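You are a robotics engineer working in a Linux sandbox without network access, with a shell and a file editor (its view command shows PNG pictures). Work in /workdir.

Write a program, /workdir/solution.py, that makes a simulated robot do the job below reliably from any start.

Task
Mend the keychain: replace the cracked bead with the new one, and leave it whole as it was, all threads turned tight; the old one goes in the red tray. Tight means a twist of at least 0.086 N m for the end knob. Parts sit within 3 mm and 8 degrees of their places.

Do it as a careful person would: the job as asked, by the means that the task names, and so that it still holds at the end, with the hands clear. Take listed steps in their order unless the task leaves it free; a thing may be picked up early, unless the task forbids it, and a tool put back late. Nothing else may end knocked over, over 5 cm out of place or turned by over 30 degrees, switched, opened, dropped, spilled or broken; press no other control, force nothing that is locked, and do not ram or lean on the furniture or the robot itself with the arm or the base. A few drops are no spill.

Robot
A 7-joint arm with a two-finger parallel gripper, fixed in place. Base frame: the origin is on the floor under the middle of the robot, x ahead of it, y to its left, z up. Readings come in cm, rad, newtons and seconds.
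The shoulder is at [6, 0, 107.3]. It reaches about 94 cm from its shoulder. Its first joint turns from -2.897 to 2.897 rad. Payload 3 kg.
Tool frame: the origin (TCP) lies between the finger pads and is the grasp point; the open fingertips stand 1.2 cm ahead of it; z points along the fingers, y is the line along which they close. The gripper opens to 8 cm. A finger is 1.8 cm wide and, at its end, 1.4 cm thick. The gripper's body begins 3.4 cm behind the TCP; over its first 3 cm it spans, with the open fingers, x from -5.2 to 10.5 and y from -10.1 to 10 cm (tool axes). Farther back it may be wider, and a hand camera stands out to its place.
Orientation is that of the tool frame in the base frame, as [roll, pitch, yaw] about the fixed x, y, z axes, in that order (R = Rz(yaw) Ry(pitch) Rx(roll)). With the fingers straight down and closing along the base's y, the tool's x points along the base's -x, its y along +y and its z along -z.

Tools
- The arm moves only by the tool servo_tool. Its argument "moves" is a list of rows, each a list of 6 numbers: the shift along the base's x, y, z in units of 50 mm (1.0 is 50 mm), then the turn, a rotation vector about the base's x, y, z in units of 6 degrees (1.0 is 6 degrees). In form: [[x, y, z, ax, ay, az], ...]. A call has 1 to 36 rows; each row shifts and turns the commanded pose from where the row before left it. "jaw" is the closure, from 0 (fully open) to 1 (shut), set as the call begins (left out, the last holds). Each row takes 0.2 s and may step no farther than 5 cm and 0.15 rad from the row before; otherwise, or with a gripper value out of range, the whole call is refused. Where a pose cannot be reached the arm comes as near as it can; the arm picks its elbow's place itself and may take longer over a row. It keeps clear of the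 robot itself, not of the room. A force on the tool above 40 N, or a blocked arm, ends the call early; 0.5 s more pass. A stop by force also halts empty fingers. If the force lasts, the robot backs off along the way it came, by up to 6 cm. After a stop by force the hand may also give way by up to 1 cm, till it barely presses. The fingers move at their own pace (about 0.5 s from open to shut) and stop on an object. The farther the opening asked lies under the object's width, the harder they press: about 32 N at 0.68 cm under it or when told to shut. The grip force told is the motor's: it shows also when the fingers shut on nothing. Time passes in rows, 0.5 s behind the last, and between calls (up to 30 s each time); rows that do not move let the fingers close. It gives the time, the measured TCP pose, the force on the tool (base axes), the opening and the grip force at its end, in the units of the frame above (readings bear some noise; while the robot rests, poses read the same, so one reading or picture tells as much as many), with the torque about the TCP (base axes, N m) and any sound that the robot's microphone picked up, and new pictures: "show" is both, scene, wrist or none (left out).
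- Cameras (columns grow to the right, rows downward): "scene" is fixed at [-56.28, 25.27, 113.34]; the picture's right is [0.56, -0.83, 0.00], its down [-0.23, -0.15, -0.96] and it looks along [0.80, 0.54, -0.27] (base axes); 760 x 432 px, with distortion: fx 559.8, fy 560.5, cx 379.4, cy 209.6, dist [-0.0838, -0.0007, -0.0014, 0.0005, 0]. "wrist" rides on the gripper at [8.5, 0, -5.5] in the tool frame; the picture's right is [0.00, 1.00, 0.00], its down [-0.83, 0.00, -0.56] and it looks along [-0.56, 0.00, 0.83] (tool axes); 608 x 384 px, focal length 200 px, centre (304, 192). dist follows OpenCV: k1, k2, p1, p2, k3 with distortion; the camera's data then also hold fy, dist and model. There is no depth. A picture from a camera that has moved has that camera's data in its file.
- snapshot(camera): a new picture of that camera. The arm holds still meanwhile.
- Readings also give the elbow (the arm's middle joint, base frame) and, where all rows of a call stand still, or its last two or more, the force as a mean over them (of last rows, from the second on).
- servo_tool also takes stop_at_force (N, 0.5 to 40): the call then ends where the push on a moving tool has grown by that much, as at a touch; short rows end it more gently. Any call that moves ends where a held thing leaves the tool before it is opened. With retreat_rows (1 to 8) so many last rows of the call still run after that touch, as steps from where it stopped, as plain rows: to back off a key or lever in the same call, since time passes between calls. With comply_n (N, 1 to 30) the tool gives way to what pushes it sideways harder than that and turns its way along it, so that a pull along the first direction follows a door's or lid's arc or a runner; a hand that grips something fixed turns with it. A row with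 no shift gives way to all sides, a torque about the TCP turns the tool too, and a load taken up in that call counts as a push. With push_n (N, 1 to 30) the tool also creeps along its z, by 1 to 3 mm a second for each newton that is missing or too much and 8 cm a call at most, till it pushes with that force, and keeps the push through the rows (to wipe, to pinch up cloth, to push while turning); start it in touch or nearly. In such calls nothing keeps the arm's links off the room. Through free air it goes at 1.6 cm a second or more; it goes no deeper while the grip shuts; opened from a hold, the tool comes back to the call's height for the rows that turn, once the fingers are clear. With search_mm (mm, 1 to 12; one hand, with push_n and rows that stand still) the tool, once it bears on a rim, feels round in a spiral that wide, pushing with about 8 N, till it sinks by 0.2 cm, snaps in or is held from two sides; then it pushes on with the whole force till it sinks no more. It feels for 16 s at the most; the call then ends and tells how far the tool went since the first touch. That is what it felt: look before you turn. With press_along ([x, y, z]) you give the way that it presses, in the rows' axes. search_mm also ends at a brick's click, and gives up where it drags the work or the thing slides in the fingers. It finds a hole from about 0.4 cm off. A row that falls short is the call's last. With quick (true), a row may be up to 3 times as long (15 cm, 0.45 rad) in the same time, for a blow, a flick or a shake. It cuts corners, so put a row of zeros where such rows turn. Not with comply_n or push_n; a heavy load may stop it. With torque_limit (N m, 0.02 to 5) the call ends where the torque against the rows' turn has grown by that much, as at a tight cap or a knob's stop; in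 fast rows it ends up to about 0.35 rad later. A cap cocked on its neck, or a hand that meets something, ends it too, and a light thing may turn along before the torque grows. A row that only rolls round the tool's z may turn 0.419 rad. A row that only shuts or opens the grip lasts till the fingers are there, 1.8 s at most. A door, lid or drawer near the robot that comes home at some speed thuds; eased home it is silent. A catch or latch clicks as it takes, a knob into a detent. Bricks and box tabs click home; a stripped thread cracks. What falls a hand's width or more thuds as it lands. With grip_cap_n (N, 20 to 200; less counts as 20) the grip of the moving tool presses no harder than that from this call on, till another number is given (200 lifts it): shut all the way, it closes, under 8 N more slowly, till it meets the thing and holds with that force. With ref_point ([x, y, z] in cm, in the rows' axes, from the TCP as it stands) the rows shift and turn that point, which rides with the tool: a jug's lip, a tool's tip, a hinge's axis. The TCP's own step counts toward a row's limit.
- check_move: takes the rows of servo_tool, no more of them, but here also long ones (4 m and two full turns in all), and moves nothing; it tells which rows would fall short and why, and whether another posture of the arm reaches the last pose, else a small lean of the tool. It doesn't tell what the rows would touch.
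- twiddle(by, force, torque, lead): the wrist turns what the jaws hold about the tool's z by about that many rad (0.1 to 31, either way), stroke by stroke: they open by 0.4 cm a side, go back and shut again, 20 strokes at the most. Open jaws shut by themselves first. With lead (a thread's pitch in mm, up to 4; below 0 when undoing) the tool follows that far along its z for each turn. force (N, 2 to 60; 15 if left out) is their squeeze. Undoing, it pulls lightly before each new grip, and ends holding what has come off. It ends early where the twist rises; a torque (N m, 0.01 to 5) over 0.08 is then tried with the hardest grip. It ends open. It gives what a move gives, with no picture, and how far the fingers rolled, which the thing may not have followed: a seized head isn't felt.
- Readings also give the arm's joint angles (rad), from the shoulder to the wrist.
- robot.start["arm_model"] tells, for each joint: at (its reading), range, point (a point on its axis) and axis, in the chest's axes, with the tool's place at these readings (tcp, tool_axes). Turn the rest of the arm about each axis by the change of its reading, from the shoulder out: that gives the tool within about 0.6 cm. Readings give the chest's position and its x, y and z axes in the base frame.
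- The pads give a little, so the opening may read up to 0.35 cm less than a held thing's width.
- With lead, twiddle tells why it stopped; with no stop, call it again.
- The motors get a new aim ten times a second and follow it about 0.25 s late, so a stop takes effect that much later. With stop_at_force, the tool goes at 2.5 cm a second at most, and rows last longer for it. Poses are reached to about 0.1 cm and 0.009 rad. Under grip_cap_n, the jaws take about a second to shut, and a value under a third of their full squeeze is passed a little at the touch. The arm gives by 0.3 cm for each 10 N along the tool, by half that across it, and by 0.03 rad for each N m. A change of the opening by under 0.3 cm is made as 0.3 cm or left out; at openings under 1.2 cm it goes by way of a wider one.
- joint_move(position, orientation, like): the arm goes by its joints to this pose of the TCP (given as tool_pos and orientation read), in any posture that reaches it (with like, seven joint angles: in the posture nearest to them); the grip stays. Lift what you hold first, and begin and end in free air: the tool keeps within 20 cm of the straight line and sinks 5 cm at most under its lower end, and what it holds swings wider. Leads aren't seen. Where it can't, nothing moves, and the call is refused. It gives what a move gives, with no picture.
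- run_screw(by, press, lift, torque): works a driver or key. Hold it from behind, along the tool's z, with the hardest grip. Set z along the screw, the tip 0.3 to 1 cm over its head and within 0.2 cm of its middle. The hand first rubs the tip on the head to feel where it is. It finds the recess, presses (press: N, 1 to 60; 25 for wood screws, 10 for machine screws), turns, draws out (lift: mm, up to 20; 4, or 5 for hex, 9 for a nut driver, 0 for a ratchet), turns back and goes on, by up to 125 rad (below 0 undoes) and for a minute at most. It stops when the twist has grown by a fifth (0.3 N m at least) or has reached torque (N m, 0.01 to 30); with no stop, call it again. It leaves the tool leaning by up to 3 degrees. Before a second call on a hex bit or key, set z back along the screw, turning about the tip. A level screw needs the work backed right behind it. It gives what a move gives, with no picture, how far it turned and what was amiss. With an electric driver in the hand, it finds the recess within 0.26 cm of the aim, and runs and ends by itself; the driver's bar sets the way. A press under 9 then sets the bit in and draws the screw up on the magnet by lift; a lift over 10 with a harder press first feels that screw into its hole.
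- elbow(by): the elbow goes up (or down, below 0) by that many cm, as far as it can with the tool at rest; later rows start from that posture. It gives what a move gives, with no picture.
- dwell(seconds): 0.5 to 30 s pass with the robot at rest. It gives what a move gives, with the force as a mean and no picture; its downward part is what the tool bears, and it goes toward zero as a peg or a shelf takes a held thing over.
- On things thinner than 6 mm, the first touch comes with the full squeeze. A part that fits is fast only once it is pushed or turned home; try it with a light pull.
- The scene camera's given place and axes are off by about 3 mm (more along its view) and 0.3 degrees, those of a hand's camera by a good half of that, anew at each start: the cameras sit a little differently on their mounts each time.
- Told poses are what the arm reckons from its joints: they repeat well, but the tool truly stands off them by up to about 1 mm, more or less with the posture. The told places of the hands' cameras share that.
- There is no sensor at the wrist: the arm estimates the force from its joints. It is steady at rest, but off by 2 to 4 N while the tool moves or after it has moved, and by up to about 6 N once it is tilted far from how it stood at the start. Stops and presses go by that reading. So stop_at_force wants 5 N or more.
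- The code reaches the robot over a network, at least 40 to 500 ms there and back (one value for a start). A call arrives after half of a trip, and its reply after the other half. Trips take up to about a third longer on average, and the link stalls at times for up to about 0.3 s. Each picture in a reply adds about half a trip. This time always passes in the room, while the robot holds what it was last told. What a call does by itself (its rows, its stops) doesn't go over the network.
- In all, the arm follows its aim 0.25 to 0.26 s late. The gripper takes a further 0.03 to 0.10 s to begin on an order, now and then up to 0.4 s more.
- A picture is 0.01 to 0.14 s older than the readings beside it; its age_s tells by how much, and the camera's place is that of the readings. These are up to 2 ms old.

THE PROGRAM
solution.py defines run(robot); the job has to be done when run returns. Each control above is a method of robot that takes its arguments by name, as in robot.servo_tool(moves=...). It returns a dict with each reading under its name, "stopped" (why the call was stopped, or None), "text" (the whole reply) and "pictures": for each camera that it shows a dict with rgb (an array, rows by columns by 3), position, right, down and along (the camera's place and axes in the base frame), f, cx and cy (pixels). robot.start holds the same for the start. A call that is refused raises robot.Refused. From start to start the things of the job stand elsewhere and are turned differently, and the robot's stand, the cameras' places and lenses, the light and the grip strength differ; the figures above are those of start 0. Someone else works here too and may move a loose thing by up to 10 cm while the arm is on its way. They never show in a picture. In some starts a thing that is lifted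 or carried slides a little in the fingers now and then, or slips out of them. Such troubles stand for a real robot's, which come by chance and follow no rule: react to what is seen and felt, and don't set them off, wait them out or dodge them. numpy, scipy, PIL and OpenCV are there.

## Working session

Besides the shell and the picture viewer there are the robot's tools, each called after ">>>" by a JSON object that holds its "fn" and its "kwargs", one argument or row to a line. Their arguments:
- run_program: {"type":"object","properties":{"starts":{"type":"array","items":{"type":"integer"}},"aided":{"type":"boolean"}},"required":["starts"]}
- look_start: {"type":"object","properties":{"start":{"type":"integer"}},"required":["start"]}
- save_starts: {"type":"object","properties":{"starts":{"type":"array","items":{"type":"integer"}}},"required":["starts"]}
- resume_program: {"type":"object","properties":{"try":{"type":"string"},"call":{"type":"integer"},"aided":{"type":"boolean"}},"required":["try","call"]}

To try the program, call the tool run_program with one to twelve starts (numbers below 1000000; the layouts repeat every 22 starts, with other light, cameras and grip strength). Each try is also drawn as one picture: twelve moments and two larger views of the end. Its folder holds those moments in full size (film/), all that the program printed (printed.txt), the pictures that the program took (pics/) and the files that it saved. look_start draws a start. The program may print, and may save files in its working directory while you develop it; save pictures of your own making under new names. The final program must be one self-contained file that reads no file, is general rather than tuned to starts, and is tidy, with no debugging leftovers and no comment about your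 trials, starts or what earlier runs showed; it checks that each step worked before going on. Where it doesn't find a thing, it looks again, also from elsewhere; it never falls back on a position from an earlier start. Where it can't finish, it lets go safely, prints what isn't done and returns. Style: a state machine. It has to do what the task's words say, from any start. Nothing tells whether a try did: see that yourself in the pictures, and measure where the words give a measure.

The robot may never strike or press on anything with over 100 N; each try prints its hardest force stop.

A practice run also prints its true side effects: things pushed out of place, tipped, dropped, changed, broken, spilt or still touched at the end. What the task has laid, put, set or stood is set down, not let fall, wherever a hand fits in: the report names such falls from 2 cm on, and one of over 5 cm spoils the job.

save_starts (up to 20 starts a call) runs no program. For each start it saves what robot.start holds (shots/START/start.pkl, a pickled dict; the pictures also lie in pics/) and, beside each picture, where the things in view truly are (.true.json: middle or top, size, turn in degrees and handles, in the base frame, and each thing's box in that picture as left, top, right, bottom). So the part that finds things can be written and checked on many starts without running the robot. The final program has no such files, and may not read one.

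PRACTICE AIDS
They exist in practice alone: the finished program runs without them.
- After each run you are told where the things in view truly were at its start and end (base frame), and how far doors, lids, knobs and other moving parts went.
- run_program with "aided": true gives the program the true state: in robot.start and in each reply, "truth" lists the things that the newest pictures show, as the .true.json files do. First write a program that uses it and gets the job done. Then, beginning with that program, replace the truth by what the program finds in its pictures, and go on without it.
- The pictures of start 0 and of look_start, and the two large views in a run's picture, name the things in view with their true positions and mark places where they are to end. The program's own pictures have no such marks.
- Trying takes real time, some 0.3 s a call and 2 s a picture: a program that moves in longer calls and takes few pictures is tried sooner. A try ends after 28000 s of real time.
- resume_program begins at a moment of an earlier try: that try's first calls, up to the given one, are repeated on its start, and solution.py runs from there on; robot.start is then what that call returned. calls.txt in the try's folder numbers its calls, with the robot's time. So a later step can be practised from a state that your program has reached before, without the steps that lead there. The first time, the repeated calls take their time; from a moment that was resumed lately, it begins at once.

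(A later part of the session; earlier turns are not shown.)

```bash
cd /workdir/my; cat src/b_terrain.py src/c_arm.py
```

```text
# ---------------------------------------------------------------------------------------------
# Poses of the hand, and the room that it needs
# ---------------------------------------------------------------------------------------------

class Pose(NamedTuple):
    """The hand looks down, its camera faces along the heading, and a pitch lifts the camera."""
    position: np.ndarray
    heading: float
    pitch: float = 0.0

    @property
    def rotation(self):
        c, s = np.cos(self.pitch), np.sin(self.pitch)
        ahead = direction(self.heading)
        return np.array([s * UP - c * ahead, (-ahead[1], ahead[0], 0), -c * UP - s * ahead]).T

    def at(self, position):
        return self._replace(position=position)

    def raised(self, by):
        return self.at(self.position + by * UP)

    def toward(self, other, share):
        return Pose(*(a + share * (b - a) for a, b in zip(self, other)))

    def wrist(self):
        """The middle and the axes of the joint that bends the hand against the forearm."""
        along, outward = self.rotation[:, 2], direction(azimuth(self.position))
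        aside = unit(outward - (outward @ along) * along)
        middle = self.position - WRIST_BACK * along - WRIST_ASIDE * aside
        return middle, np.array([along, aside, np.cross(along, aside)])

    def body(self):
        """Points on the hand and the wrist, without the fingers, from the TCP."""
        middle, axes = self.wrist()
        return np.vstack([HAND_BODY @ self.rotation.T, middle - self.position + WRIST_DRUM @ axes])

    def reachable(self):
        turn = self.heading - azimuth(self.position)
        return (TURN_RANGE[0] <= turn <= TURN_RANGE[1]
                and np.linalg.norm(self.wrist()[0] - SHOULDER) < WRIST_REACH)


def headings(point, step):
    """The headings that the wrist allows at a point."""
    return azimuth(point) + np.arange(TURN_RANGE[0] + 0.1, TURN_RANGE[1], step)


def slab(xs, ys, z):
    spread = [np.linspace(*span, 2 + int(np.ptp(span) / 1.2)) for span in (xs, ys)]
    return np.stack(np.meshgrid(*spread, z), -1).reshape(-1, 3)


HAND_BODY = np.vstack([
    slab((-2.2, 2.2), (-10.1, 10.1), -3.4), slab((-3.2, 3.2), (-10.1, 10.1), (-5.5, -10)),
    slab((-5.2, -2.2), (-1.7, 1.7), (-4.4, -8.7)), slab((-2.5, 2.5), (-11, 0), (-12.5, -16)),
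    slab((7, 9.5), (-1.6, 1.6), -4.8), slab((3.2, 10.9), (-1.6, 1.6), (-6.5, -9)),
    4.4 * ring(UP, 24) - 10.3 * UP, 5.5 * ring(UP, 30) - 15.8 * UP])
WRIST_DRUM = np.vstack([5.8 * ring(UP, 24) + z * UP for z in np.linspace(-12, 12, 17)])


def fingers(gap):
    one = np.array([(x, gap / 2 + share * thickness, z) for x in (-0.9, 0, 0.9) for share in (0, 0.5, 1)
                    for z, thickness in ((1.2, 1.4), (-0.8, 1.6), (-2.8, 2.6))])
    return np.vstack([one, one * (1, -1, 1)])


# ---------------------------------------------------------------------------------------------
# The table and what stands on it
# ---------------------------------------------------------------------------------------------

CELL, SPAN = 0.5, 50.0
LEVELS = {"table": 0.0, "red": 0.4, "board": 0.6, "wood": 1.2}     # things known by their colour
TRAY_RIM, SMALL_THING, CARD_SLOPE = 1.8, 3.0, 2.0
KEYCHAIN_RADIUS, KEYCHAIN_TOP = 1.3, 14.7
FINGER_ROW = 245                 # the fingers show in a picture from this row down


def patches(mask):
    """The connected patches of a mask, the largest first."""
    labels, count = ndimage.label(mask)
    sizes = np.bincount(labels.ravel(), minlength=count + 1)[1:]
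    return (labels == 1 + k for k in np.argsort(-sizes))


class Terrain:
    """A height map around the keychain. Its first index runs away from the robot."""

    def __init__(self, foot, view):
        self.foot = foot
        ahead = direction(azimuth(foot))
        self.frame = np.array([ahead, np.cross(UP, ahead)])
        steps = np.arange(-SPAN, SPAN + CELL / 2, CELL)
        self.points = foot + np.stack(np.meshgrid(steps, steps, indexing="ij"), -1) @ self.frame
        around = view.read(view.hsv, foot + np.vstack([r * ring(UP, 60) for r in (6, 8, 10, 12)]))
        near = np.abs(around[:, None, 0] - around[:, 0]) < 8
        hue, saturation, _ = np.median(around[near[near.sum(1).argmax()]], axis=0)
        self.table_colour = (hue - 20, hue + 20, 0.5 * saturation, 2.2 * saturation)
        self.level = np.full(self.points.shape[:2], np.inf)

    def cells(self, points):
        index = np.rint(((points - self.foot) @ self.frame.T + SPAN) / CELL).astype(int)
        return tuple(np.moveaxis(np.clip(index, 0, len(self.level) - 1), -1, 0))

    def update(self, views, afresh=False):
        """A cell is as low as the lowest known thing that one of the views sees on it."""
        level = np.full_like(self.level, np.inf)
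        for view in views:
            for colour, height in LEVELS.items():
                mask = view.select(*COLOURS.get(colour, self.table_colour))
                mask[FINGER_ROW:] = 0
                seen = view.read(mask, self.points + height * UP) > 0.6
                seen = ndimage.binary_opening(seen, np.ones((3, 3)))
                level[seen] = np.minimum(level[seen], height)
        self.level = level if afresh else np.where(np.isfinite(level), level, self.level)
        self.derive()

    def occupy(self, part):
        self.level[level_distance(self.points, part.centre) < part.radius + 0.2] = np.inf
        self.derive()

    def derive(self):
        level = self.level.copy()
        for patch in islice(patches(level == LEVELS["board"]), 3):
            if patch.sum() * CELL ** 2 > 450:          # a wall of the board's colour
                level[patch] = np.inf
        low = next(patches(ndimage.binary_closing(np.isfinite(level), np.ones((3, 3)))), False)
        seams = ndimage.grey_dilation(np.where(np.isfinite(level), level, 0), 3)
        height = np.where(low, np.where(np.isfinite(level), level, seams), SMALL_THING)
        tray = height == LEVELS["red"]
        height[tray & ~ndimage.binary_erosion(tray, iterations=3)] = TRAY_RIM
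        self.low, self.bare = low, height == 0
        # Large unknown things are taken to rise like the leaning card, from their near edge on.
        in_front = np.cumsum(low, axis=0) == 0
        large = ndimage.binary_opening(~low, np.ones((8, 8)), border_value=1) & ~in_front
        ramp = np.zeros_like(height)
        for row in range(1, len(ramp)):
            ramp[row] = (ramp[row - 1] + CARD_SLOPE * CELL) * large[row]
        height = np.where(in_front, 0, np.maximum(height, np.minimum(ramp, 27)))
        self.fine = self.foot[2] + height
        self.padded = cv2.dilate(self.fine, cv2.getStructuringElement(cv2.MORPH_ELLIPSE, (5, 5)))
        self.coarse = cv2.dilate(self.padded, np.ones((3, 3)))
        self.coarse[level_distance(self.points, self.foot) < KEYCHAIN_RADIUS + 1.7] = self.foot[2] + KEYCHAIN_TOP
        self.elbow_room = CELL * ndimage.distance_transform_edt(self.bare)
        self.edge_room = CELL * ndimage.distance_transform_edt(~in_front)

    def floor(self, pose, offsets, heights):
        """The lowest height of the TCP at which points at these offsets clear the heights."""
        return (heights[self.cells(pose.position + offsets)] - offsets[:, 2]).max()

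    def room(self, pose, gap=4.0):
        """How far the hand stays from the open keychain; below 0 if its body meets anything."""
        body = pose.body()
        if self.floor(pose, body, self.padded) + 0.2 > pose.position[2]:
            return -1.0
        hand = pose.position + np.vstack([body, fingers(gap) @ pose.rotation.T])
        low = hand[hand[:, 2] < self.foot[2] + ROD_TOP + 0.5]
        return level_distance(low, self.foot).min(initial=99) - KEYCHAIN_RADIUS

    def finger_floor(self, pose, gap):
        return self.floor(pose, fingers(gap) @ pose.rotation.T, self.fine)

    def safe_height(self, pose, gap):
        """The height from which on the hand, and what it may hold, can move about."""
        nose = np.vstack([fingers(gap), slab((-1, 1), (-gap / 2, gap / 2), 1.7)])
        return self.floor(pose, np.vstack([pose.body(), nose @ pose.rotation.T]), self.coarse) + 1.0

    def route(self, start, goal, gap):
        """Poses from start to goal that stay low, and rise over whatever is in the way."""
        count = 1 + int(max(level_distance(start.position, goal.position) / 2,
                            (abs(goal.heading - start.heading) + abs(goal.pitch - start.pitch)) / 0.13))
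        poses = [start.toward(goal, k / count) for k in range(count + 1)]
        heights = np.array([self.safe_height(pose, gap) for pose in poses])
        heights = np.maximum(heights, min(start.position[2], goal.position[2]))
        heights = ndimage.maximum_filter1d(heights, 3)
        heights[[0, -1]] = np.maximum(heights[[0, -1]], (start.position[2], goal.position[2]))
        apart = np.abs(np.subtract.outer(range(count + 1), range(count + 1)))
        heights = (heights - 4.0 * apart).max(1)
        return [pose.at(at_height(pose.position, z)) for pose, z in zip(poses, heights)] + [goal]

    def in_sight(self, eye, point):
        line = point + np.linspace(2.5, np.linalg.norm(eye - point), 30)[:, None] * unit(eye - point)
        hidden = (level_distance(line, self.foot) < KEYCHAIN_RADIUS + 0.7) & (line[:, 2] < self.foot[2] + KEYCHAIN_TOP)
        return not np.any(hidden | (line[:, 2] < self.fine[self.cells(line)]))

    def lies_free(self, point):
        """Whether mostly table or other low things surround a point."""
        return self.low[self.cells(point + 2.5 * ring(UP, 16))].mean() > 0.4

    def tray(self):
        """The middle of the red tray's floor, or None."""
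        patch = next(patches(self.level == LEVELS["red"]), None)
        if patch is None or patch.sum() * CELL ** 2 < 40:
            return None
        return self.points[patch].mean(0) + LEVELS["red"] * UP


# ---------------------------------------------------------------------------------------------
# The arm
# ---------------------------------------------------------------------------------------------

FAST, CARRY, GENTLE, CREEP = 2.5, 1.5, 1.0, 0.15 # cm a row
GRIP_FORCE, TOUCH_FORCE = 24, 6                  # N
LOOKOUT_RADIUS, LOOKOUT_HEIGHT, FRONT = 48.0, 112.0, 1.2


def around_shoulder(angle, radius, z):
    return Pose(at_height(SHOULDER + radius * direction(angle), z), angle)


def row(shift, turn):
    return [*(shift / 5).tolist(), *(np.degrees(turn) / 6).tolist()]


class Arm:
    """Moves in terms of poses, and keeps track of the pose that the robot was last told."""

    def __init__(self, robot):
        self.robot = robot
        self.gains, self.mount = np.ones(3), CAMERA_MOUNT
        self.note(robot.start)

    def note(self, reply):
        self.reply, self.gap = reply, reply["finger_gap"]
        self.position = np.array(reply["tool_pos"], float)
        self.rotation = Rotation.from_euler("xyz", reply["orientation"]).as_matrix()
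        self.aim = self.position, self.rotation

    @property
    def pose(self):
        heading = np.arctan2(-self.rotation[0, 1], self.rotation[1, 1])
        wound = azimuth(self.position) - self.reply["joint angles"][6]
        heading += 2 * np.pi * round((wound - heading) / (2 * np.pi))
        return Pose(self.position, heading, np.arctan2(self.rotation[2, 0], -self.rotation[2, 2]))

    def servo(self, rows, **options):
        """Run rows. True if a touch that was asked for ended them; any other stop is trouble."""
        self.note(self.robot.servo_tool(moves=rows, **options))
        stop = self.reply["stopped"]
        if stop and not ("stop_at_force" in options and "force" in stop):
            raise Trouble(stop)
        return bool(stop)

    def follow(self, poses, step=FAST, **options):
        """Go through poses; True if a touch ended the move."""
        (position, rotation), rows = self.aim, []
        for pose in poses:
            shift = pose.position - position
            turn = Rotation.from_matrix(pose.rotation @ rotation.T).as_rotvec()
            count = 1 + int(max(np.linalg.norm(shift) / step, np.linalg.norm(turn) / 0.14))
            rows += [row(shift / count, turn / count)] * count
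            position, rotation = pose.position, pose.rotation
        for first in range(0, len(rows), 36):
            if self.servo(rows[first:first + 36], **options):
                return True
        if np.linalg.norm(self.position - position) > 0.8:
            raise Trouble("the arm fell short of its aim")
        # The readings are trusted a little, so that the aim cannot drift away from the robot's own.
        drift = Rotation.from_matrix(self.rotation @ rotation.T).as_rotvec()
        self.aim = (position + 0.25 * (self.position - position),
                    Rotation.from_rotvec(0.25 * drift).as_matrix() @ rotation)
        return False

    def move(self, goal, step=FAST, **options):
        start = self.pose
        count = 1 + int(abs(goal.heading - start.heading) / 1.5)
        return self.follow([start.toward(goal, k / count) for k in range(1, count + 1)], step, **options)

    def feel(self, goal, step=CREEP):
        """Move down slowly until the hand touches something; True if it did."""
        return (self.move(goal, step, stop_at_force=TOUCH_FORCE)
                or self.position[2] > goal.position[2] + 0.18)

    def roll(self, angle):
        """Turn about the tool's own axis; above 0 is the way that tightens."""
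        count = 1 + int(abs(angle) / 0.38)
        self.servo([row(np.zeros(3), self.rotation[:, 2] * angle / count)] * count)

    def stand(self, **options):
        aim = self.aim
        self.servo([[0] * 6], **options)
        self.aim = aim

    def open(self, gap):
        gripped = self.reply["grip_force"] > 5
        self.stand(jaw=1 - gap / 8)
        if gripped:              # on letting go, the robot aims at where it stands
            self.aim = self.position, self.rotation

    def grip(self, force=GRIP_FORCE):
        self.stand(jaw=1, grip_cap_n=force)

    def picture(self):
        self.stand(show="wrist")
        return self.reply["pictures"]["wrist"]

    def look(self):
        return View(self.picture(), self.position, self.rotation, self.mount, self.gains)

    def calibrate(self, views):
        """Take the camera's place on the hand from views with fully open fingers."""
        mounts = [mount for mount in map(camera_mount, views) if mount is not None]
        if mounts:
            self.mount = np.median(mounts, axis=0)
        for view in views:
            view.eye = view.tool + view.rotation @ self.mount

    def balance_white(self):
        grey = body_grey(self.picture()["rgb"])
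        self.gains = grey.mean() / grey

    def come_to_front(self):
        """Bring the hand high up in front, by way of the side if the arm is hooked round the mast."""
        self.move(self.pose.at(at_height(self.position, max(self.position[2], LOOKOUT_HEIGHT - 4))))
        front = around_shoulder(FRONT, LOOKOUT_RADIUS, LOOKOUT_HEIGHT)
        straight = row(front.position - self.position, (front.heading - self.pose.heading) * UP)
        if "would fall short" in self.robot.check_move(moves=[straight]):
            start, side = azimuth(self.position), 3.1
            self.move(self.pose.at(around_shoulder(start, 56, 110).position))
            way = [(angle, 53, 110) for angle in np.linspace(start, side, 5)[1:]] + [(side, 30, 121)]
            way += [(angle, 10, 121) for angle in np.linspace(side, FRONT, 4)] + [(FRONT, 30, 121)]
            for place in way:
                self.move(around_shoulder(*place))
        self.move(front)
        if abs(self.reply["joint angles"][2]) > 0.15:          # the elbow hangs to one side
            angles = Rotation.from_matrix(front.rotation).as_euler("xyz")
            self.note(self.robot.joint_move(position=front.position.tolist(), orientation=angles.tolist(),
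                                            like=[FRONT, -0.1, 0, 2, 0, 1, 0]))
```

```bash
cd /workdir/my; sed -n 1,400p src/d_job.py
```

```text
# ---------------------------------------------------------------------------------------------
# Finding and handling the parts
# ---------------------------------------------------------------------------------------------

HOVER = 17.4                     # height of the TCP over the table for a look at the bar
BAR_PIVOT = 2.0                  # height of the point in the holder about which the bar can lean
GRIP_DEPTH = 0.4                 # a part's middle sits this far ahead of the TCP
FINGER_ROOM = 1.4                # the fingers open this much wider than a part
DAMAGED = 0.033                  # the least share of cracks and chips that marks the cracked bead


class Hold(NamedTuple):
    """A part in the fingers, with its middle and its axis in the tool frame."""
    part: Part
    centre: np.ndarray
    axis: np.ndarray
    sure: bool                   # gripped squarely, so that it cannot have turned as the fingers shut


def standing_pitch(part, axis):
    """The pitch at which a part stands upright that has this axis in the tool frame."""
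    pitch = np.arctan2(axis[0], -axis[2])
    return (pitch + np.pi / 2) % np.pi - np.pi / 2 if part.reversible else pitch


class Workshop:
    """What the robot knows of the table, and the skills that the steps of the job are made of."""

    def __init__(self, robot):
        self.arm = Arm(robot)
        self.knob = Part("end knob", "gold", KNOB, 13.8)
        self.pink = Part("pink bead", "pink", SMALL_BEAD, 12.05)
        self.cracked = Part("cracked bead", "teal", LARGE_BEAD, 10.1)
        self.new = Part("new bead", "teal", LARGE_BEAD, 10.1)
        self.purple = Part("purple bead", "purple", SMALL_BEAD, 5.55)
        self.rod = Part("bar's end", "gold", ROD_END, ROD_TOP)
        self.foot = self.terrain = self.hold = None
        self.bar_axis = UP
        self.overview = []
        self.failed_grasps = []

    # Getting about

    def over_bar(self, height, turn=0.0, pitch=0.0):
        return Pose(self.foot + height * UP, azimuth(self.foot) + turn, pitch)

    def near_bar(self, part):
        return (part.centre is not None and level_distance(part.centre, self.foot) < 3
                and part.centre[2] > self.foot[2] + 5)

    def travel(self, goal):
        route = self.terrain.route(self.arm.pose, goal, self.arm.gap)
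        self.arm.follow(route, CARRY if self.hold else FAST)

    def above(self, pose):
        """The lowest pose straight over this one from which the hand can move about."""
        height = self.terrain.safe_height(pose, max(self.arm.gap, 4))
        return pose.at(at_height(pose.position, max(height, pose.position[2])))

    def rise(self):
        self.arm.move(self.above(self.arm.pose), GENTLE)

    # Looking

    def views_from_above(self, offsets):
        """Views from high over the table, at these offsets (ahead, to the left) from the bar."""
        views, ahead = [], direction(azimuth(self.foot))
        height = self.foot[2] + 32
        self.arm.move(self.arm.pose.at(at_height(self.arm.position, height)))
        for forward, left in offsets:
            pose = Pose(self.foot + forward * ahead + left * np.cross(UP, ahead) + 32 * UP, azimuth(self.foot))
            while not pose.reachable():
                pose = pose.at(pose.position - direction(azimuth(pose.position)))
            self.arm.move(pose)
            views.append(self.arm.look())
        return views

    def survey(self, wide=False):
        """Look the table over and map it afresh."""
        offsets = [(-16, 0), (-3, -16), (-3, 16), (-3, 0)]
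        if wide:
            offsets = [(-16, -32), (0, -30), (-16, 32), (0, 30)] + offsets
        self.overview = self.views_from_above(offsets)
        self.map_table()

    def map_table(self):
        self.terrain = Terrain(self.foot, self.overview[-1])
        self.terrain.update(self.overview)

    def look_at_bar(self, height=HOVER):
        views = []
        turns = (1.2, 0, -1.2) if self.arm.pose.heading > azimuth(self.foot) else (-1.2, 0, 1.2)
        for turn in turns:
            if level_distance(self.arm.position, self.foot) > 3:
                self.travel(self.over_bar(height + 1, turn))
            self.arm.move(self.over_bar(height, turn))
            views.append(self.arm.look())
        return views

    def seen_on_bar(self, views, part, slack=0.6):
        """Whether the part is on the bar, which may lean; if so, its pose is noted."""
        pivot, seat = self.foot + BAR_PIVOT * UP, self.foot + part.seat * UP
        in_line = pivot + (part.seat - BAR_PIVOT) * self.bar_axis
        found = fit_part(views, part, likeliest(views, part, grid(seat, (2.5, 2.5, slack), 0.25)), reach=10)
        seen = max((fit_part(views, part, centre, unit(centre - pivot)) for centre in (in_line, found.centre)),
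                   key=lambda sighting: sighting.score)
        if seen.score < 0.33 or abs(seen.centre[2] - seat[2]) > slack + 0.3:
            return False
        part.centre, part.axis = seen.centre, seen.axis
        self.bar_axis = unit(seen.centre - pivot)
        return True

    def candidates(self, view, part, level):
        """Places at a level where a view shows a patch that could be the part."""
        places = []
        for pixel, area in view.blobs("brass" if part.colour == "gold" else part.colour):
            place = view.on_level(pixel, level)
            size = view.focal * part.radius / max((place - view.eye) @ view.axes[2], 1)
            if (0.12 < area / (np.pi * size ** 2) < 2.5 and self.terrain.lies_free(place)
                    and level_distance(place, self.foot) < SPAN):
                places.append(place)
        return places

    def viewpoints(self, point):
        """Up to four poses that show a point from near by and from different sides."""
        options = []
        for heading, beyond, pitch in product(headings(point, 0.35), (0, 6.5, -5), (0, -0.3, 0.4)):
            pose = self.above(Pose(point + beyond * direction(heading) + 3.3 * UP, heading, pitch))
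            eye = pose.position + pose.rotation @ self.arm.mount
            sight = unit(point - eye)
            if (pose.reachable() and (sight @ pose.rotation)[2] > 0.6 and (sight @ pose.rotation)[0] < 0
                    and self.terrain.in_sight(eye, point)):
                options.append((pose, sight, np.linalg.norm(point - eye) + 8 * abs(pitch)))
        chosen = []
        for _ in range(min(4, len(options))):
            def worth(option):
                apart = min((np.linalg.norm(option[1] - other[1]) for other in chosen), default=1)
                return min(apart, 0.9) / option[2]
            chosen.append(max(options, key=worth))
        poses = sorted((option[0] for option in chosen), key=lambda pose: pose.heading)
        nearer_end = poses and self.arm.pose.heading > (poses[0].heading + poses[-1].heading) / 2
        return poses[::-1] if nearer_end else poses

    def examine(self, part, place):
        """Whether the part lies at rest at or near a place; if so, its pose is noted."""
        for _ in range(4):
            views = []
            for pose in self.viewpoints(place):
                self.travel(pose)
                views.append(self.arm.look())
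                patches_seen = self.candidates(views[-1], part, place[2])
                nearest = min(patches_seen, key=lambda p: level_distance(p, place), default=None)
                if nearest is None or level_distance(nearest, place) > 2.5:
                    break
            if len(views) < 3:
                if not views or nearest is None or level_distance(nearest, place) > 12:
                    return False
                place = nearest
                continue
            self.terrain.update(views)
            centre = likeliest(views, part, grid(at_height(place, self.foot[2] + 1.6), (2.5, 2.5, 1), 0.2))
            seen = fit_loose_part(views, part, fit_part(views, part, centre, reach=10).centre)
            if seen.score > 0.3 and 0.6 < seen.centre[2] - self.foot[2] < 3.2:
                if part in (self.new, self.cracked):
                    damaged = damaged_share(views, part, seen.centre, seen.axis) > DAMAGED
                    if damaged != (part is self.cracked):
                        return False
                part.centre, part.axis = seen.centre, seen.axis
                self.terrain.occupy(part)
                return True
            place = place if nearest is None else nearest
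        return False

    def locate(self, part):
        """Find a part: where it last was, else on the bar, else anywhere on the table."""
        self.arm.open(4.5)
        level = self.foot[2] + 1.4
        if self.near_bar(part):
            if self.seen_on_bar(self.look_at_bar(), part):
                return
        elif part.centre is not None and self.examine(part, at_height(part.centre, level)):
            return
        last = self.foot if part.centre is None else part.centre
        others = [p.centre for p in (self.new, self.cracked) if p is not part and p.centre is not None]
        for wide in (False, True):
            self.survey(wide)
            sightings = [place for view in self.overview for place in self.candidates(view, part, level)]
            agreed = [place for place in sightings
                      if sum(level_distance(place, other) < 1.5 for other in sightings) > (0 if wide else 1)]
            agreed.sort(key=lambda place: level_distance(place, last)
                        + 100 * any(level_distance(place, other) < 1.5 for other in others))
            tried = []
            for place in agreed:
                if len(tried) < 4 and all(level_distance(place, other) > 2.5 for other in tried):
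                    tried.append(place)
                    if self.examine(part, place):
                        return
        raise Trouble(f"the {part.name} is nowhere to be seen")

    # Picking up

    def take(self, part):
        """Close on a part and note how it sits in the fingers."""
        self.arm.grip()
        if not 1.3 * part.radius < self.arm.gap < 2.4 * part.radius:
            raise Trouble(f"the fingers missed the {part.name}")
        centre = (part.centre - self.arm.position) @ self.arm.rotation
        axis = part.axis @ self.arm.rotation
        sure = abs(axis[1]) < 0.1 and abs(centre[1]) < 0.6 and centre[2] < 0.9
        self.hold = Hold(part, centre * (1, 0, 1), axis, sure)

    def take_off_bar(self, part):
        self.arm.open(2 * part.radius + FINGER_ROOM)
        grasp = self.over_bar(0).at(part.centre + GRIP_DEPTH * UP)
        self.arm.move(grasp.at(at_height(grasp.position, self.foot[2] + HOVER)))
        if self.arm.feel(grasp, GENTLE):
            raise Trouble(f"the fingers met something over the {part.name}")
        part.axis = UP
        self.take(part)
        self.arm.move(self.over_bar(part.seat + GRIP_DEPTH + 0.3), GENTLE)
        self.arm.move(self.over_bar(HOVER), GENTLE)

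    def best_grasp(self, part):
        """The grasp that has room and from which the part can best be stood upright."""
        def awkwardness(pose):
            axis = part.axis @ pose.rotation
            standing = standing_pitch(part, axis)
            failed = sum(abs(np.sin(pose.heading - other.heading)) < 0.3 for other in self.failed_grasps
                         if level_distance(other.position, part.centre) < 1.2)
            return (2 * abs(standing - np.clip(standing, *PITCH_RANGE)) + 4 * abs(axis[1]) + 1.5 * failed
                    + max(abs(pose.pitch), min(abs(standing), 1))
                    + 0.03 * abs(pose.heading - azimuth(part.centre)))

        pitches = np.arange(*PITCH_RANGE, 0.08)
        poses = [Pose(part.centre, *angles) for angles in product(headings(part.centre, 0.15), pitches)]
        best_cost, best = np.inf, None
        for least, pose in sorted(zip(map(awkwardness, poses), poses), key=lambda pair: pair[0]):
            # Where it is tight, the hand stands off the middle and a finger sweeps the part along.
            for forward, aside in product((0, -0.3, 0.3), (0, -1.2, 1.2, -2.4, 2.4)):
                cost = least + abs(forward) + (4 + abs(aside) if aside else 0)
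                if cost >= best_cost:
                    continue
                gap = min(2 * (part.radius + abs(aside)) + FINGER_ROOM, 8)
                grasp = pose.at(part.centre + pose.rotation @ (forward, aside, -GRIP_DEPTH))
                lift, along = self.terrain.finger_floor(grasp, gap) + 0.05 - grasp.position[2], pose.rotation[:, 2]
                grasp = grasp.at(grasp.position + np.clip(lift, 0, 0.25) * along / along[2])
                cost += 2 * np.clip(lift - 0.25, 0, 2)
                if cost < best_cost and grasp.reachable():
                    room = self.terrain.room(grasp, gap)
                    cost += np.inf if room < 0.2 else max(1.5 - room, 0)
                    if cost < best_cost:
                        best_cost, best = cost, (grasp, gap)
        if best is None:
            raise Trouble(f"there is no room for the hand at the {part.name}")
        return best

    def pick_up(self, part):
        if self.near_bar(part):
            return self.take_off_bar(part)
        arm, (grasp, gap) = self.arm, self.best_grasp(part)
        arm.open(gap)
        self.travel(self.above(grasp))
        self.failed_grasps.append(grasp)
        if arm.position[2] > grasp.position[2] + 5 and arm.feel(grasp.raised(4), GENTLE):
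            raise Trouble(f"the hand met something over the {part.name}")
        view = arm.look()
        if (self.terrain.in_sight(view.eye, part.centre)
                and fit_part([view], part, part.centre, part.axis, spread=(0.03,) * 3).score < 0.2):
            raise Trouble(f"the {part.name} has moved")
        if arm.feel(grasp, 0.4):
            if arm.position[2] > grasp.position[2] + 1.1:
                raise Trouble(f"the fingers met something beside the {part.name}")
            arm.move(arm.pose.raised(0.1))
        self.take(part)
        self.rise()
        self.failed_grasps.pop()

    def fetch_upright(self, part, leeway):
        """Get a part well into the fingers, so that it stands upright at a pitch within the leeway."""
        for _ in range(8):
            self.locate(part)
            self.pick_up(part)
            if self.hold.sure and abs(standing_pitch(part, self.hold.axis)) <= leeway:
                return
            self.set_aside()
        raise Trouble(f"the {part.name} does not stay upright")

    # Putting down

    def check_hold(self):
        """See how far the held part has slid down in the fingers; gives the view."""
        part, centre, axis, _ = self.hold
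        view, rotation = self.arm.look(), self.arm.rotation
        centre, axis = self.arm.position + rotation @ centre, rotation @ axis
        seen = max((fit_part([view], part, centre - slid * UP, axis, spread=(0.01, 0.01, 0.5))
                    for slid in (0, 0.4, 0.8)), key=lambda sighting: sighting.score)
        if self.arm.gap < part.radius:
            raise Trouble(f"the {part.name} has left the fingers")
        if seen.score > 0.25:
            self.hold = self.hold._replace(centre=(seen.centre - self.arm.position) @ rotation)
        return view

    def holding_at(self, centre, heading, pitch):
        """The pose that brings the held part's middle to a point."""
        pose = Pose(centre, heading, pitch)
        return pose.at(centre - pose.rotation @ self.hold.centre)

    def let_go(self):
        part, centre, axis, _ = self.hold
        part.centre = self.arm.position + self.arm.rotation @ centre
        part.axis = self.arm.rotation @ axis
        self.hold = None
        self.arm.open(2 * part.radius + FINGER_ROOM)
        return part

    def lower_onto(self, ground, heading, pitch):
        """Lower the held part until it or the fingertips rest on the ground there, and let go."""
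        part, _, axis, _ = self.hold
        height = part.extent(-(Pose(ground, heading, pitch).rotation @ axis)[2])
        resting = self.holding_at(ground + height * UP, heading, pitch)
        self.arm.move(resting.raised(0.8), GENTLE)
        if not self.arm.feel(resting.raised(-0.7)):
            raise Trouble(f"the {part.name} found no ground")
        self.terrain.occupy(self.let_go())
        self.rise()

    def free_spot(self, pitch):
        """A roomy place on the bare table near the hand, and the heading to reach it with."""
        terrain = self.terrain
        from_bar = level_distance(terrain.points, self.foot)
        cost = (level_distance(terrain.points, self.arm.position) - 6 * np.minimum(terrain.elbow_room, 4.5)
                - 1.5 * np.minimum(terrain.edge_room, 14) + 3 * np.maximum(12 - from_bar, 0))
        usable = (terrain.elbow_room > 2.5)[::2, ::2]
        for ground in terrain.points[::2, ::2][usable][np.argsort(cost[::2, ::2][usable])[:400]]:
            for heading in sorted(headings(ground, 0.3), key=lambda h: abs(h - self.arm.pose.heading)):
                poses = [Pose(ground + 1.5 * UP, heading + turn, p) for turn in (0, -0.2, 0.2) for p in {pitch, 0}]
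                if all(pose.reachable() and terrain.room(pose) > 2 for pose in poses):
                    return ground, heading
        raise Trouble("there is no free place on the table")

    def set_aside(self):
        """Put the held part on the table, as nearly upright as the hand can turn it."""
        pitch = np.clip(standing_pitch(self.hold.part, self.hold.axis), *PITCH_RANGE)
        for _ in range(4):
            ground, heading = self.free_spot(pitch)
            self.travel(self.above(self.holding_at(ground + 3 * UP, heading, pitch)))
            self.terrain.update([self.check_hold()])
            if self.terrain.elbow_room[self.terrain.cells(ground)] > 2.5:
                return self.lower_onto(ground, heading, pitch)
        raise Trouble("the free places on the table keep filling up")

    def offers(self, tip, turn=0.0):
        """Lower the held part on the bar's tip, a little to another side each time; yields how deep."""
        part = self.hold.part
        heading, pitch = azimuth(self.foot) + turn, standing_pitch(part, self.hold.axis)
        self.travel(self.holding_at(at_height(tip, self.foot[2] + HOVER), heading, pitch))
        ahead, entrance = direction(heading), tip + part.half_height * UP
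        for forward, left in ((0, 0), (0.15, 0), (-0.15, 0), (0, 0.15), (0, -0.15), (0.3, 0), (-0.3, 0)):
            self.check_hold()
            over = self.holding_at(entrance + forward * ahead + left * np.cross(UP, ahead), heading, pitch)
            self.arm.move(over.raised(0.5), GENTLE)
            self.arm.feel(over.raised(-0.75))
            yield over.position[2] - self.arm.position[2]
            self.arm.move(over.raised(0.8), GENTLE)
        raise Trouble(f"the {part.name} does not go on the bar")


# ---------------------------------------------------------------------------------------------
# The job
# ---------------------------------------------------------------------------------------------

STROKE = 4.8                     # a turn of the wrist from one end of its range to the other
THREAD_PITCH = 0.07
TIGHT = 0.125                    # N m
ATTEMPTS = 8


class State(Enum):
    FIND = "find the keychain"
    UNSCREW = "unscrew the end knob"
    PARK_KNOB = "put the end knob aside"
    PARK_PINK = "put the pink bead aside"
    SCRAP = "put the cracked bead in the red tray"
    THREAD_NEW = "thread the new bead"
    THREAD_PINK = "thread the pink bead"
    SCREW_ON = "start the end knob on its thread"
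    TIGHTEN = "tighten the end knob"
    INSPECT = "check the keychain"
    DONE = "done"


class Job(Workshop):
    """One method for each state; it checks its own work and returns the next state."""

    def run(self):
        state, visits = State.FIND, Counter()
        while state is not State.DONE and visits[state] < ATTEMPTS:
            visits[state] += 1
```

```bash
cd /workdir/my; sed -n 400,700p src/d_job.py; cat dev.py; cat inj_drop.py; cat build.sh; cat lg.py ev.py
```

```text
            visits[state] += 1
            try:
                state = getattr(self, state.name.lower())()
            except (Trouble, self.arm.robot.Refused) as trouble:
                print(f"Trying to {state.value}: {trouble}")
                self.recover()
        self.withdraw()
        left = list(State)[list(State).index(state):-1]
        print("Not done: " + "; ".join(s.value for s in left) if left else "The keychain is mended.")

    def recover(self):
        """End with empty fingers, clear of everything."""
        for _ in range(2):
            try:
                if self.terrain is None:
                    return
                if self.hold and self.arm.gap > self.hold.part.radius:
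                    self.rise()
                    self.set_aside()
                elif self.hold:
                    self.let_go()
                self.arm.open(4)
                return self.rise()
            except (Trouble, self.arm.robot.Refused) as trouble:
                print(f"While getting clear: {trouble}")

    def withdraw(self):
        if self.foot is not None:
            with suppress(Trouble, self.arm.robot.Refused):
                self.views_from_above([(-16, 0)])

    def find(self):
        arm, others = self.arm, (self.knob, self.cracked, self.purple)
        self.terrain = None
        arm.open(8)
        arm.come_to_front()
        arm.balance_white()
        views = []
        for turn in (0, -0.4, 0.4, -0.9, 0.9, -1.4):
            arm.move(around_shoulder(FRONT + turn, LOOKOUT_RADIUS, LOOKOUT_HEIGHT))
            views.append(arm.look())
            self.foot = find_keychain(views[-2:], self.pink, others)
            if self.foot is not None and len(views) > 1:
                break
        else:
            raise Trouble("no keychain in sight")
        self.survey()
        arm.calibrate(self.overview + views)
        for height in (HOVER + 3, HOVER):
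            views = self.look_at_bar(height)
            if not self.seen_on_bar(views, self.knob, slack=2.5):
                raise Trouble("the end knob is not to be seen")
            self.foot, self.bar_axis = self.knob.centre - self.knob.seat * UP, UP
        if not all(self.seen_on_bar(views, part) for part in (self.pink, self.cracked)):
            raise Trouble("the keychain does not look as it should")
        self.foot = np.mean([part.centre - part.seat * UP for part in (self.knob, self.pink)], axis=0)
        self.map_table()
        places = [p for view in self.overview for p in self.candidates(view, self.new, self.foot[2] + 1.7)]
        self.new.centre = max(places, default=None,
                              key=lambda p: sum(level_distance(p, other) < 1 for other in places))
        return State.UNSCREW

    def pull(self, bead, by):
        """Lift the gripped knob a little; how far it rose, and how far a bead under it rose too."""
        def heights():
            view = self.arm.look()
            return np.array([max((fit_part([view], part, part.centre + lift * UP, spread=(0.02, 0.02, 0.5))
                                  for lift in (0, by)), key=lambda seen: seen.score).centre[2]
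                             for part in (self.knob, bead)])
        before = heights()
        self.arm.move(self.arm.pose.raised(by), GENTLE)
        return heights() - before

    def unscrew(self):
        arm, knob = self.arm, self.knob
        views = self.look_at_bar()
        if not self.seen_on_bar(views, knob):
            return State.PARK_KNOB
        start = self.over_bar(0, TURN_RANGE[0] + 0.1).at(knob.centre + 0.3 * UP)
        arm.move(start.raised(3))
        arm.open(2 * knob.radius + FINGER_ROOM)
        for _ in range(16):
            arm.move(start, GENTLE)
            self.take(knob)
            hold, self.hold = self.hold, None
            arm.roll(-STROKE)
            gripped = arm.pose
            knob_rise, bead_rise = self.pull(self.cracked, 0.45)
            if knob_rise > 0.25 and bead_rise < 0.12:
                self.hold = hold
                arm.move(arm.pose.at(self.foot + HOVER * UP), GENTLE)
                return State.PARK_KNOB
            arm.move(gripped, GENTLE)
            arm.open(2 * knob.radius + FINGER_ROOM)
            arm.roll(STROKE)
            start = start.raised(THREAD_PITCH * STROKE / (2 * np.pi))
            knob.centre = start.position - 0.3 * UP
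        raise Trouble("the knob does not come off")

    def park(self, part):
        for _ in range(7):
            if self.hold:
                self.set_aside()
                self.travel(self.arm.pose.raised(1.5))
                seen = fit_part([self.arm.look()], part, part.centre, spread=(0.1, 0.1, 0.05))
                if seen.score > 0.7 and part.axis[2] ** 2 > 0.9:
                    return
            self.locate(part)
            if not self.near_bar(part) and part.axis[2] > 0.95:
                return
            self.pick_up(part)
        raise Trouble(f"the {part.name} does not stay put")

    def park_knob(self):
        self.park(self.knob)
        return State.PARK_PINK

    def park_pink(self):
        self.park(self.pink)
        return State.SCRAP

    def in_tray(self, part):
        around = part.centre + 2.5 * ring(UP, 16)
        return (not self.near_bar(part)
                and np.mean(self.terrain.level[self.terrain.cells(around)] == LEVELS["red"]) > 0.6)

    def scrap(self):
        bead = self.cracked
        for wide in (False, True):
            if self.terrain.tray() is None:
                self.survey(wide)
        self.locate(bead)
        if self.in_tray(bead):
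            return State.THREAD_NEW
        self.pick_up(bead)
        for _ in range(4):
            ground = self.terrain.tray()
            if ground is None:
                break
            pose = self.tray_pose(ground)
            self.travel(self.above(pose.raised(4)))
            self.terrain.update([self.check_hold()])
            now = self.terrain.tray()
            if now is not None and level_distance(now, ground) < 1.5:
                self.lower_onto(ground, pose.heading, pose.pitch)
                return State.SCRAP
        raise Trouble("the red tray is not where it was seen")

    def tray_pose(self, ground):
        upright = standing_pitch(self.hold.part, self.hold.axis)
        poses = [self.holding_at(ground + 1.2 * UP, heading, pitch)
                 for heading in headings(ground, 0.2) for pitch in np.arange(-0.4, 0.5, 0.1)]
        poses.sort(key=lambda p: abs(p.pitch - upright) + 0.05 * abs(p.heading - self.arm.pose.heading))
        for pose in poses:
            if pose.reachable() and self.terrain.room(pose.raised(-0.3)) > 1.5:
                return pose
        raise Trouble("there is no room for the hand at the red tray")

    def bar_tip(self, views):
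        places = grid(self.foot + (ROD_TOP - 0.3) * UP, (2.5, 2.5, 0), 0.1)
        tip = likeliest(views, self.rod, places) + 0.3 * UP
        tip = fit_part(views, self.rod, tip, spread=(0.1, 0.1, 0.02), reach=3).centre
        stub = grid(tip - 0.3 * UP, (0.05, 0.05, 0.2), 0.1)
        if np.median([view.read(view.mask("gold"), stub).mean() for view in views]) < 0.3:
            raise Trouble("the bar's tip is not to be seen")
        return tip

    def thread(self, bead):
        """True once the bead is seen in its place; else it is fetched and put on."""
        self.arm.open(4.5)
        views = self.look_at_bar()
        if self.seen_on_bar(views, bead):
            return True
        tip = self.bar_tip(views)
        self.fetch_upright(bead, leeway=0.33)
        next(depth for depth in self.offers(tip) if depth > 0.55)
        pose = self.arm.pose
        seated = self.holding_at(self.foot + bead.seat * UP, pose.heading, pose.pitch)
        self.arm.feel(seated.raised(-0.25), 0.3)
        self.let_go()
        self.rise()
        return False

    def thread_new(self):
        return State.THREAD_PINK if self.thread(self.new) else State.THREAD_NEW

    def thread_pink(self):
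        return State.SCREW_ON if self.thread(self.pink) else State.THREAD_PINK

    def screw_on(self):
        arm, knob = self.arm, self.knob
        arm.open(4.5)
        views = self.look_at_bar()
        if self.seen_on_bar(views, knob):
            return State.TIGHTEN
        tip = self.bar_tip(views)
        self.fetch_upright(knob, leeway=0.03)
        for _ in self.offers(tip, TURN_RANGE[1] - 0.1):
            arm.move(arm.pose.raised(-0.1), CREEP)
            arm.roll(STROKE)
            started = arm.pose
            knob.centre = arm.position + arm.rotation @ self.hold.centre
            _, bead_rise = self.pull(self.pink, 0.5)
            if bead_rise > 0.2:
                arm.move(started.raised(0.05), GENTLE)
                self.let_go()
                self.rise()
                return State.TIGHTEN

    def grip_knob(self, turn, force=GRIP_FORCE):
        """Take hold of the knob on the bar, and stand the bar straight with it."""
        arm, knob = self.arm, self.knob
        grasp = self.over_bar(0, turn).at(knob.centre + 0.3 * UP)
        arm.move(grasp.raised(3))
        arm.open(2 * knob.radius + FINGER_ROOM)
        arm.move(grasp, GENTLE)
        arm.grip(force)
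        if not 1.3 * knob.radius < arm.gap < 2.4 * knob.radius:
            raise Trouble("the fingers missed the end knob")
        arm.move(grasp.at(at_height(self.foot, grasp.position[2])), CREEP)

    def tighten(self):
        arm, knob = self.arm, self.knob
        arm.open(4.5)
        if not self.seen_on_bar(self.look_at_bar(), knob):
            return State.SCREW_ON
        self.grip_knob(0)
        for _ in range(8):
            arm.note(arm.robot.twiddle(by=12, force=20, lead=10 * THREAD_PITCH, torque=TIGHT))
            stop, rolled = arm.reply["stopped"], abs(arm.reply["fingers rolled"])
            if stop and "torque" not in stop:
                raise Trouble(stop)
            height = max(arm.position[2] - self.foot[2], knob.seat + 0.3)
            arm.move(arm.pose.at(self.foot + height * UP), GENTLE)
            if stop and rolled < 1:
                break
        else:
            raise Trouble("the knob turns without getting tight")
        arm.move(self.over_bar(knob.seat + 0.3, 0.25))
        arm.grip(20)             # a last short twist, which the slipping of the pads keeps gentle
        arm.move(self.over_bar(knob.seat + 0.3, -0.25))
        arm.open(4.5)
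        self.rise()
        return State.INSPECT

    def inspect(self):
        views = self.look_at_bar()
        for part, mend in ((self.knob, State.SCREW_ON), (self.pink, State.UNSCREW), (self.new, State.UNSCREW)):
            if not self.seen_on_bar(views, part):
                return mend
        if self.knob.centre[2] - self.foot[2] > self.knob.seat + 0.15:
            return State.TIGHTEN
        if level_distance(self.knob.centre, self.foot) > 0.4:
            self.grip_knob(0)
            self.arm.open(4.5)
            self.rise()
            return State.INSPECT
        return State.DONE


def run(robot):
    Job(robot).run()


# ======================= development wrapper =======================
import pickle, sys, time, traceback
np.set_printoptions(precision=2, suppress=True, linewidth=200)
class Proxy:
    def __init__(s, robot):
        s.r = robot; s.start = robot.start; s.Refused = robot.Refused; s.log = [('start', {}, dict(robot.start))]; s.truth = {}; s.t = 0; s.out = open('notes.txt', 'w'); s.hook = None
    def say(s, *a):
        print('[%d %.0f]' % (len(s.log) - 1, s.t), *a, file=s.out, flush=True)
    def __getattr__(s, name):
        def call(**kw):
            tag = '/'.join([f.name for f in traceback.extract_stack()[:-1] if f.name not in ('run', 'wrapped', '<module>', 'servo', 'follow', 'picture', 'stand') and 'solution' in f.filename])
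            if s.hook: s.hook(name, kw, tag)
            r = getattr(s.r, name)(**kw)
            s.log.append((tag, kw, dict(r))); s.t = r.get('time', s.t)
            if r.get('pictures') and r.get('truth'): s.truth = r['truth']
            snd = [l for l in r['text'].split('\n') if 'sound' in l]
            if snd or (r.get('stopped') and ('feel' not in tag or 'as much' not in r['stopped'])): s.say('  !', tag, (r.get('stopped') or '')[:70], snd, r.get('fingers rolled', ''))
            return r
        return call
def true_of(px, part, centre):
    n = 'small bead' if part.name in ('pink bead', 'purple bead') else part.name
    L = [t for t in px.truth if t['name'] == n]
    if not L: return ''
    t = min(L, key=lambda t: np.linalg.norm(np.array(t['centre']) - centre))
    return 'err %s tilt %s yaw %s' % (centre - t['centre'], t['tilt'], t['yaw'])
def trace(px):
    def wrap(name, after):
        f = getattr(Job, name)
        def wrapped(self, *a, **k):
            r = f(self, *a, **k); m = after(self, r, *a, **k)
            if m is not None: px.say(name, m)
            return r
        setattr(Job, name, wrapped)
    tl = lambda p: round(float(np.degrees(np.arccos(np.clip(p.axis[2], -1, 1)))))
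    wrap('seen_on_bar', lambda s, r, v, p, **k: f'{p.name} ' + (f'{p.centre - s.foot} {true_of(px, p, p.centre)}' if r else 'no'))
    wrap('examine', lambda s, r, p, pl: f'{p.name} at {pl} ' + (f'-> {p.centre} tilt {tl(p)} | {true_of(px, p, p.centre)}' if r else 'no'))
    wrap('pull', lambda s, r, *a: r)
    wrap('survey', lambda s, r, *a: a)
    wrap('bar_tip', lambda s, r, v: r - s.foot)
    wrap('best_grasp', lambda s, r, p: f'{r[0].position - p.centre} turn {r[0].heading - azimuth(r[0].position):.2f} pitch {r[0].pitch:.2f} gap {r[1]:.1f} room {s.terrain.room(*r):.1f}')
    wrap('free_spot', lambda s, r, p: f'{r[0]} turn {r[1] - azimuth(r[0]):.2f} pitch {p:.2f} from bar {level_distance(r[0], s.foot):.1f}')
    wrap('take', lambda s, r, p: None if len(px.log) > 3 and 'unscrew' in px.log[-1][0] else f'{p.name} {s.hold.centre} {s.hold.axis} gap {s.arm.gap}')
    wrap('check_hold', lambda s, r: f'{s.hold.centre} {true_of(px, s.hold.part, s.arm.position + s.arm.rotation @ s.hold.centre)}')
    wrap('let_go', lambda s, r: f'{r.name} {r.centre}')
    for st in list(State)[:-1]: wrap(st.name.lower(), lambda s, r: f'=> {r.name}')
    off = Job.offers
    def offers(self, *a, **k):
        for d in off(self, *a, **k):
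            px.say('offer depth %.2f' % d); yield d
    Job.offers = offers
def inject(px, job): pass
def run(robot):
    px = Proxy(robot); trace(px); job = Job(px); inject(px, job)
    said = []
    globals()['print'] = lambda *a, **k: __import__('builtins').print(*a, **k) if k else (px.say('>>', *a), said.append(str(a[0])))
    try: job.run()
    except Exception:
        px.say(traceback.format_exc()); print('CRASH', traceback.format_exc()[-90:])
    finally:
        print(len(said) - 1, 'troubles;', said[-1][:80], flush=True); pickle.dump(px.log, open('log2.pkl', 'wb'))
_grip = Arm.grip
def grip(self, force=GRIP_FORCE):
    if force == 20 and self.robot.truth:
        self.look(); self.robot.say('before twist', [t['yaw'] for t in self.robot.truth if t['name'] in ('end knob', 'keychain bar')])
    _grip(self, force)
Arm.grip = grip
ATTEMPTS = 40
def inject(px, job):
    rng = np.random.default_rng(int(abs(px.start['tool_pos'][0]) * 100) + SEED); left = {job.knob: 4, job.pink: 3, job.new: 3, job.cracked: 2}
    def drop(self):
        part = self.hold.part
        if not left[part]: return
        left[part] -= 1; T = self.terrain
        for _ in range(500):
            mode = rng.choice(['near', 'any', 'edge'], p=[.3, .3, .4])
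            g = self.foot + rng.uniform(3.5, 7 if mode == 'near' else 26) * direction(rng.uniform(0, 7)); c = T.cells(g)
            if not T.low[c] or T.edge_room[c] < 9 or (mode == 'edge' and not 0.9 < T.elbow_room[c] < 1.6): continue
            tilt = rng.choice([0, .7, -.45]); p = Pose(at_height(g, T.fine[c] + 2.6), rng.choice(headings(g, .2)), tilt)
            if p.reachable() and T.room(p) > 0.5 and T.finger_floor(p, 3.6) < p.position[2] - .2: break
        self.travel(self.above(p)); self.arm.feel(p, 1); px.say('INJECT drop', part.name, mode, g - self.foot, tilt); self.arm.open(3.6); self.arm.stand(); self.arm.stand()
        self.let_go(); self.rise(); raise Trouble('injected')
    for n in ('offers', 'tray_pose'):
        def mk(f):
            def w(self, *a, **k): drop(self); return f(self, *a, **k)
            return w
        setattr(Job, n, mk(getattr(Job, n)))
SEED = 1
#!/bin/bash
# build.sh [final | dev [injection file]]
cd /workdir/my
if [ "$1" = final ]; then cat src/[a-d]_*.py > ../solution.py; else cat src/[a-d]_*.py dev.py $2 > ../solution.py; fi
python -m py_compile ../solution.py && wc -l ../solution.py; rm -rf ../__pycache__
from ev import *
def log2(d): return pickle.load(open(f'/workdir/runs/{d}/log2.pkl','rb'))
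def pics(d,a=0,b=9999): return [(i,t,r) for i,(t,kw,r) in enumerate(log2(d)) if a<=i<=b and r.get('pictures') and 'wrist' in r['pictures']]
def cal2(d):
    C=[r for i,t,r in pics(d) if t.startswith('find') and r['finger_gap']>7.9][:7]
    w=body_grey(C[0]['pictures']['wrist']['rgb']); g=w.mean()/w
    M=[camera_mount(mk(r,CAMERA_MOUNT,g)) for r in C]; return np.median([x for x in M if x is not None],0),g
def views2(d,a,b):
    m,g=cal2(d); return [(i,r,mk(r,m,g)) for i,t,r in pics(d,a,b)]
if __name__=='__main__':
    d,a,b=sys.argv[1],int(sys.argv[2]),int(sys.argv[3])
    box=tuple(map(int,sys.argv[4].split(','))) if len(sys.argv)>4 else None
    L=[(f'{i} '+'/'.join(t.split('/')[-3:]),r['pictures']['wrist']['rgb']) for i,t,r in pics(d,a,b)]
    sheet(L,box=box,scale=float(sys.argv[5]) if len(sys.argv)>5 else 1,cols=int(sys.argv[6]) if len(sys.argv)>6 else 3)
import sys,glob; sys.path[:0]=['/workdir/my']
from ds import *
for f in sorted(glob.glob('/workdir/my/src/[a-d]_*.py')): exec(compile(open(f).read(),f,'exec'))
np.set_printoptions(precision=2,suppress=True,linewidth=190)
def mk(r,mount,gains): return View(r['pictures']['wrist'],np.array(r['tool_pos']),Rotation.from_euler('xyz',r['orientation']).as_matrix(),mount,gains)
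def views(d,sel):
    S=shots(d); C=[r for t,r in S if t in('home','far','over')]
    w=np.median([body_grey(r['pictures']['wrist']['rgb']) for r in C],0); g=w.mean()/w
    M=[camera_mount(mk(r,CAMERA_MOUNT,g)) for r in C]; m=np.median([x for x in M if x is not None],0)
    return [(t,r,mk(r,m,g)) for t,r in S if sel(t)]
P={'end knob':Part('knob','gold',KNOB,13.8),'pink':Part('pink','pink',SMALL_BEAD,12.05),'new bead':Part('new','teal',LARGE_BEAD,10.1),'cracked bead':Part('old','teal',LARGE_BEAD,10.1),'purple':Part('purple','purple',SMALL_BEAD,5.55)}
def hmap(T,mx=8):
    h=np.clip((T.fine-T.foot[2])/mx,0,1)**.5
    im=cv2.applyColorMap((h*255).astype(np.uint8),cv2.COLORMAP_TURBO)[...,::-1].copy(); im[T.edge_room==0]=255
    return im[::-1,::-1]
```

```bash
cd /workdir; ls runs | tail -20; cat my/ds.py; cat runs/026_start35/notes.txt | tail -30
```

```text
022_start18
022_start19
022_start29
022_start30
022_start32
022_start33
022_start35
022_start36
022_start7
023_start0
023_start3
024_start0
024_start3
025_start0
025_start3
025_start7
026_start15
026_start29
026_start33
026_start35
import pickle,sys,numpy as np
from PIL import Image,ImageDraw
def load(d): return pickle.load(open(f'/workdir/runs/{d}/log.pkl','rb'))
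def shots(d,cam='wrist'): return [(t,r) for t,r in load(d) if r.get('pictures') and cam in r['pictures']]
def sheet(items,box=None,scale=1,cols=3,out='/workdir/my/z.png'):
    ims=[]
    for t,a in items:
        im=Image.fromarray(np.ascontiguousarray(a))
        if box: im=im.crop(box)
        if scale!=1: im=im.resize((int(im.width*scale),int(im.height*scale)),Image.BICUBIC)
        ImageDraw.Draw(im).text((2,2),str(t),fill=(255,255,0),stroke_width=1,stroke_fill=(0,0,0)); ims.append(im)
    w=max(i.width for i in ims);h=max(i.height for i in ims)
    W=Image.new('RGB',(w*min(cols,len(ims)),h*((len(ims)+cols-1)//cols)))
    for i,im in enumerate(ims): W.paste(im,((i%cols)*w,(i//cols)*h))
    W.save(out)
import glob
RUNS=sorted(d.split('/')[-1] for d in glob.glob('/workdir/runs/022_*'))+['014_start%d'%i for i in (2,3,6,11,13,17,21,22)]+['013_start1']
def proj(p,X):
    q=(np.array(X,float)-p['position'])@np.array([p['right'],p['down'],p['along']]).T
    return np.array([p['cx'],p['cy']])+p['f']*q[...,:2]/q[...,2:], q[...,2]
def tr(r,n):
    L=[t for t in r.get('truth',[]) if t['name']==('small bead' if n in('pink','white','purple') else n)]
    if n in('pink','white','purple'):
        bar=[t for t in r['truth'] if t['name']=='keychain bar']
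        def kind(t):
            z=t['centre'][2]; on=(not bar) or np.hypot(*(np.array(t['centre'])-bar[0]['centre'])[:2])<1
            return 'purple' if on and 79.3<z<80.2 else 'white' if on and 81<z<81.9 else 'pink'
        L=[t for t in L if kind(t)==n]
    return L[0] if L else None
[1046 1822] >> Trying to start the end knob on its thread: the bar's tip is not to be seen
[1055 1833] seen_on_bar end knob no
[1055 1833] >> Trying to start the end knob on its thread: the bar's tip is not to be seen
[1064 1844] seen_on_bar end knob no
[1064 1844] >> Trying to start the end knob on its thread: the bar's tip is not to be seen
[1073 1855] seen_on_bar end knob no
[1073 1855] >> Trying to start the end knob on its thread: the bar's tip is not to be seen
[1082 1866] seen_on_bar end knob no
[1082 1866] >> Trying to start the end knob on its thread: the bar's tip is not to be seen
[1091 1878] seen_on_bar end knob no
[1091 1878] >> Trying to start the end knob on its thread: the bar's tip is not to be seen
[1100 1888] seen_on_bar end knob no
[1100 1888] >> Trying to start the end knob on its thread: the bar's tip is not to be seen
[1109 1900] seen_on_bar end knob no
[1109 1900] >> Trying to start the end knob on its thread: the bar's tip is not to be seen
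[1118 1911] seen_on_bar end knob no
[1118 1911] >> Trying to start the end knob on its thread: the bar's tip is not to be seen
[1127 1922] seen_on_bar end knob no
[1127 1922] >> Trying to start the end knob on its thread: the bar's tip is not to be seen
[1136 1933] seen_on_bar end knob no
[1136 1933] >> Trying to start the end knob on its thread: the bar's tip is not to be seen
[1145 1944] seen_on_bar end knob no
[1145 1944] >> Trying to start the end knob on its thread: the bar's tip is not to be seen
[1154 1955] seen_on_bar end knob no
[1154 1955] >> Trying to start the end knob on its thread: the bar's tip is not to be seen
[1163 1966] seen_on_bar end knob no
[1163 1966] >> Trying to start the end knob on its thread: the bar's tip is not to be seen
[1172 1978] seen_on_bar end knob no
[1172 1978] >> Trying to start the end knob on its thread: the bar's tip is not to be seen
[1177 1985] >> Not done: start the end knob on its thread; tighten the end knob; check the keychain
```

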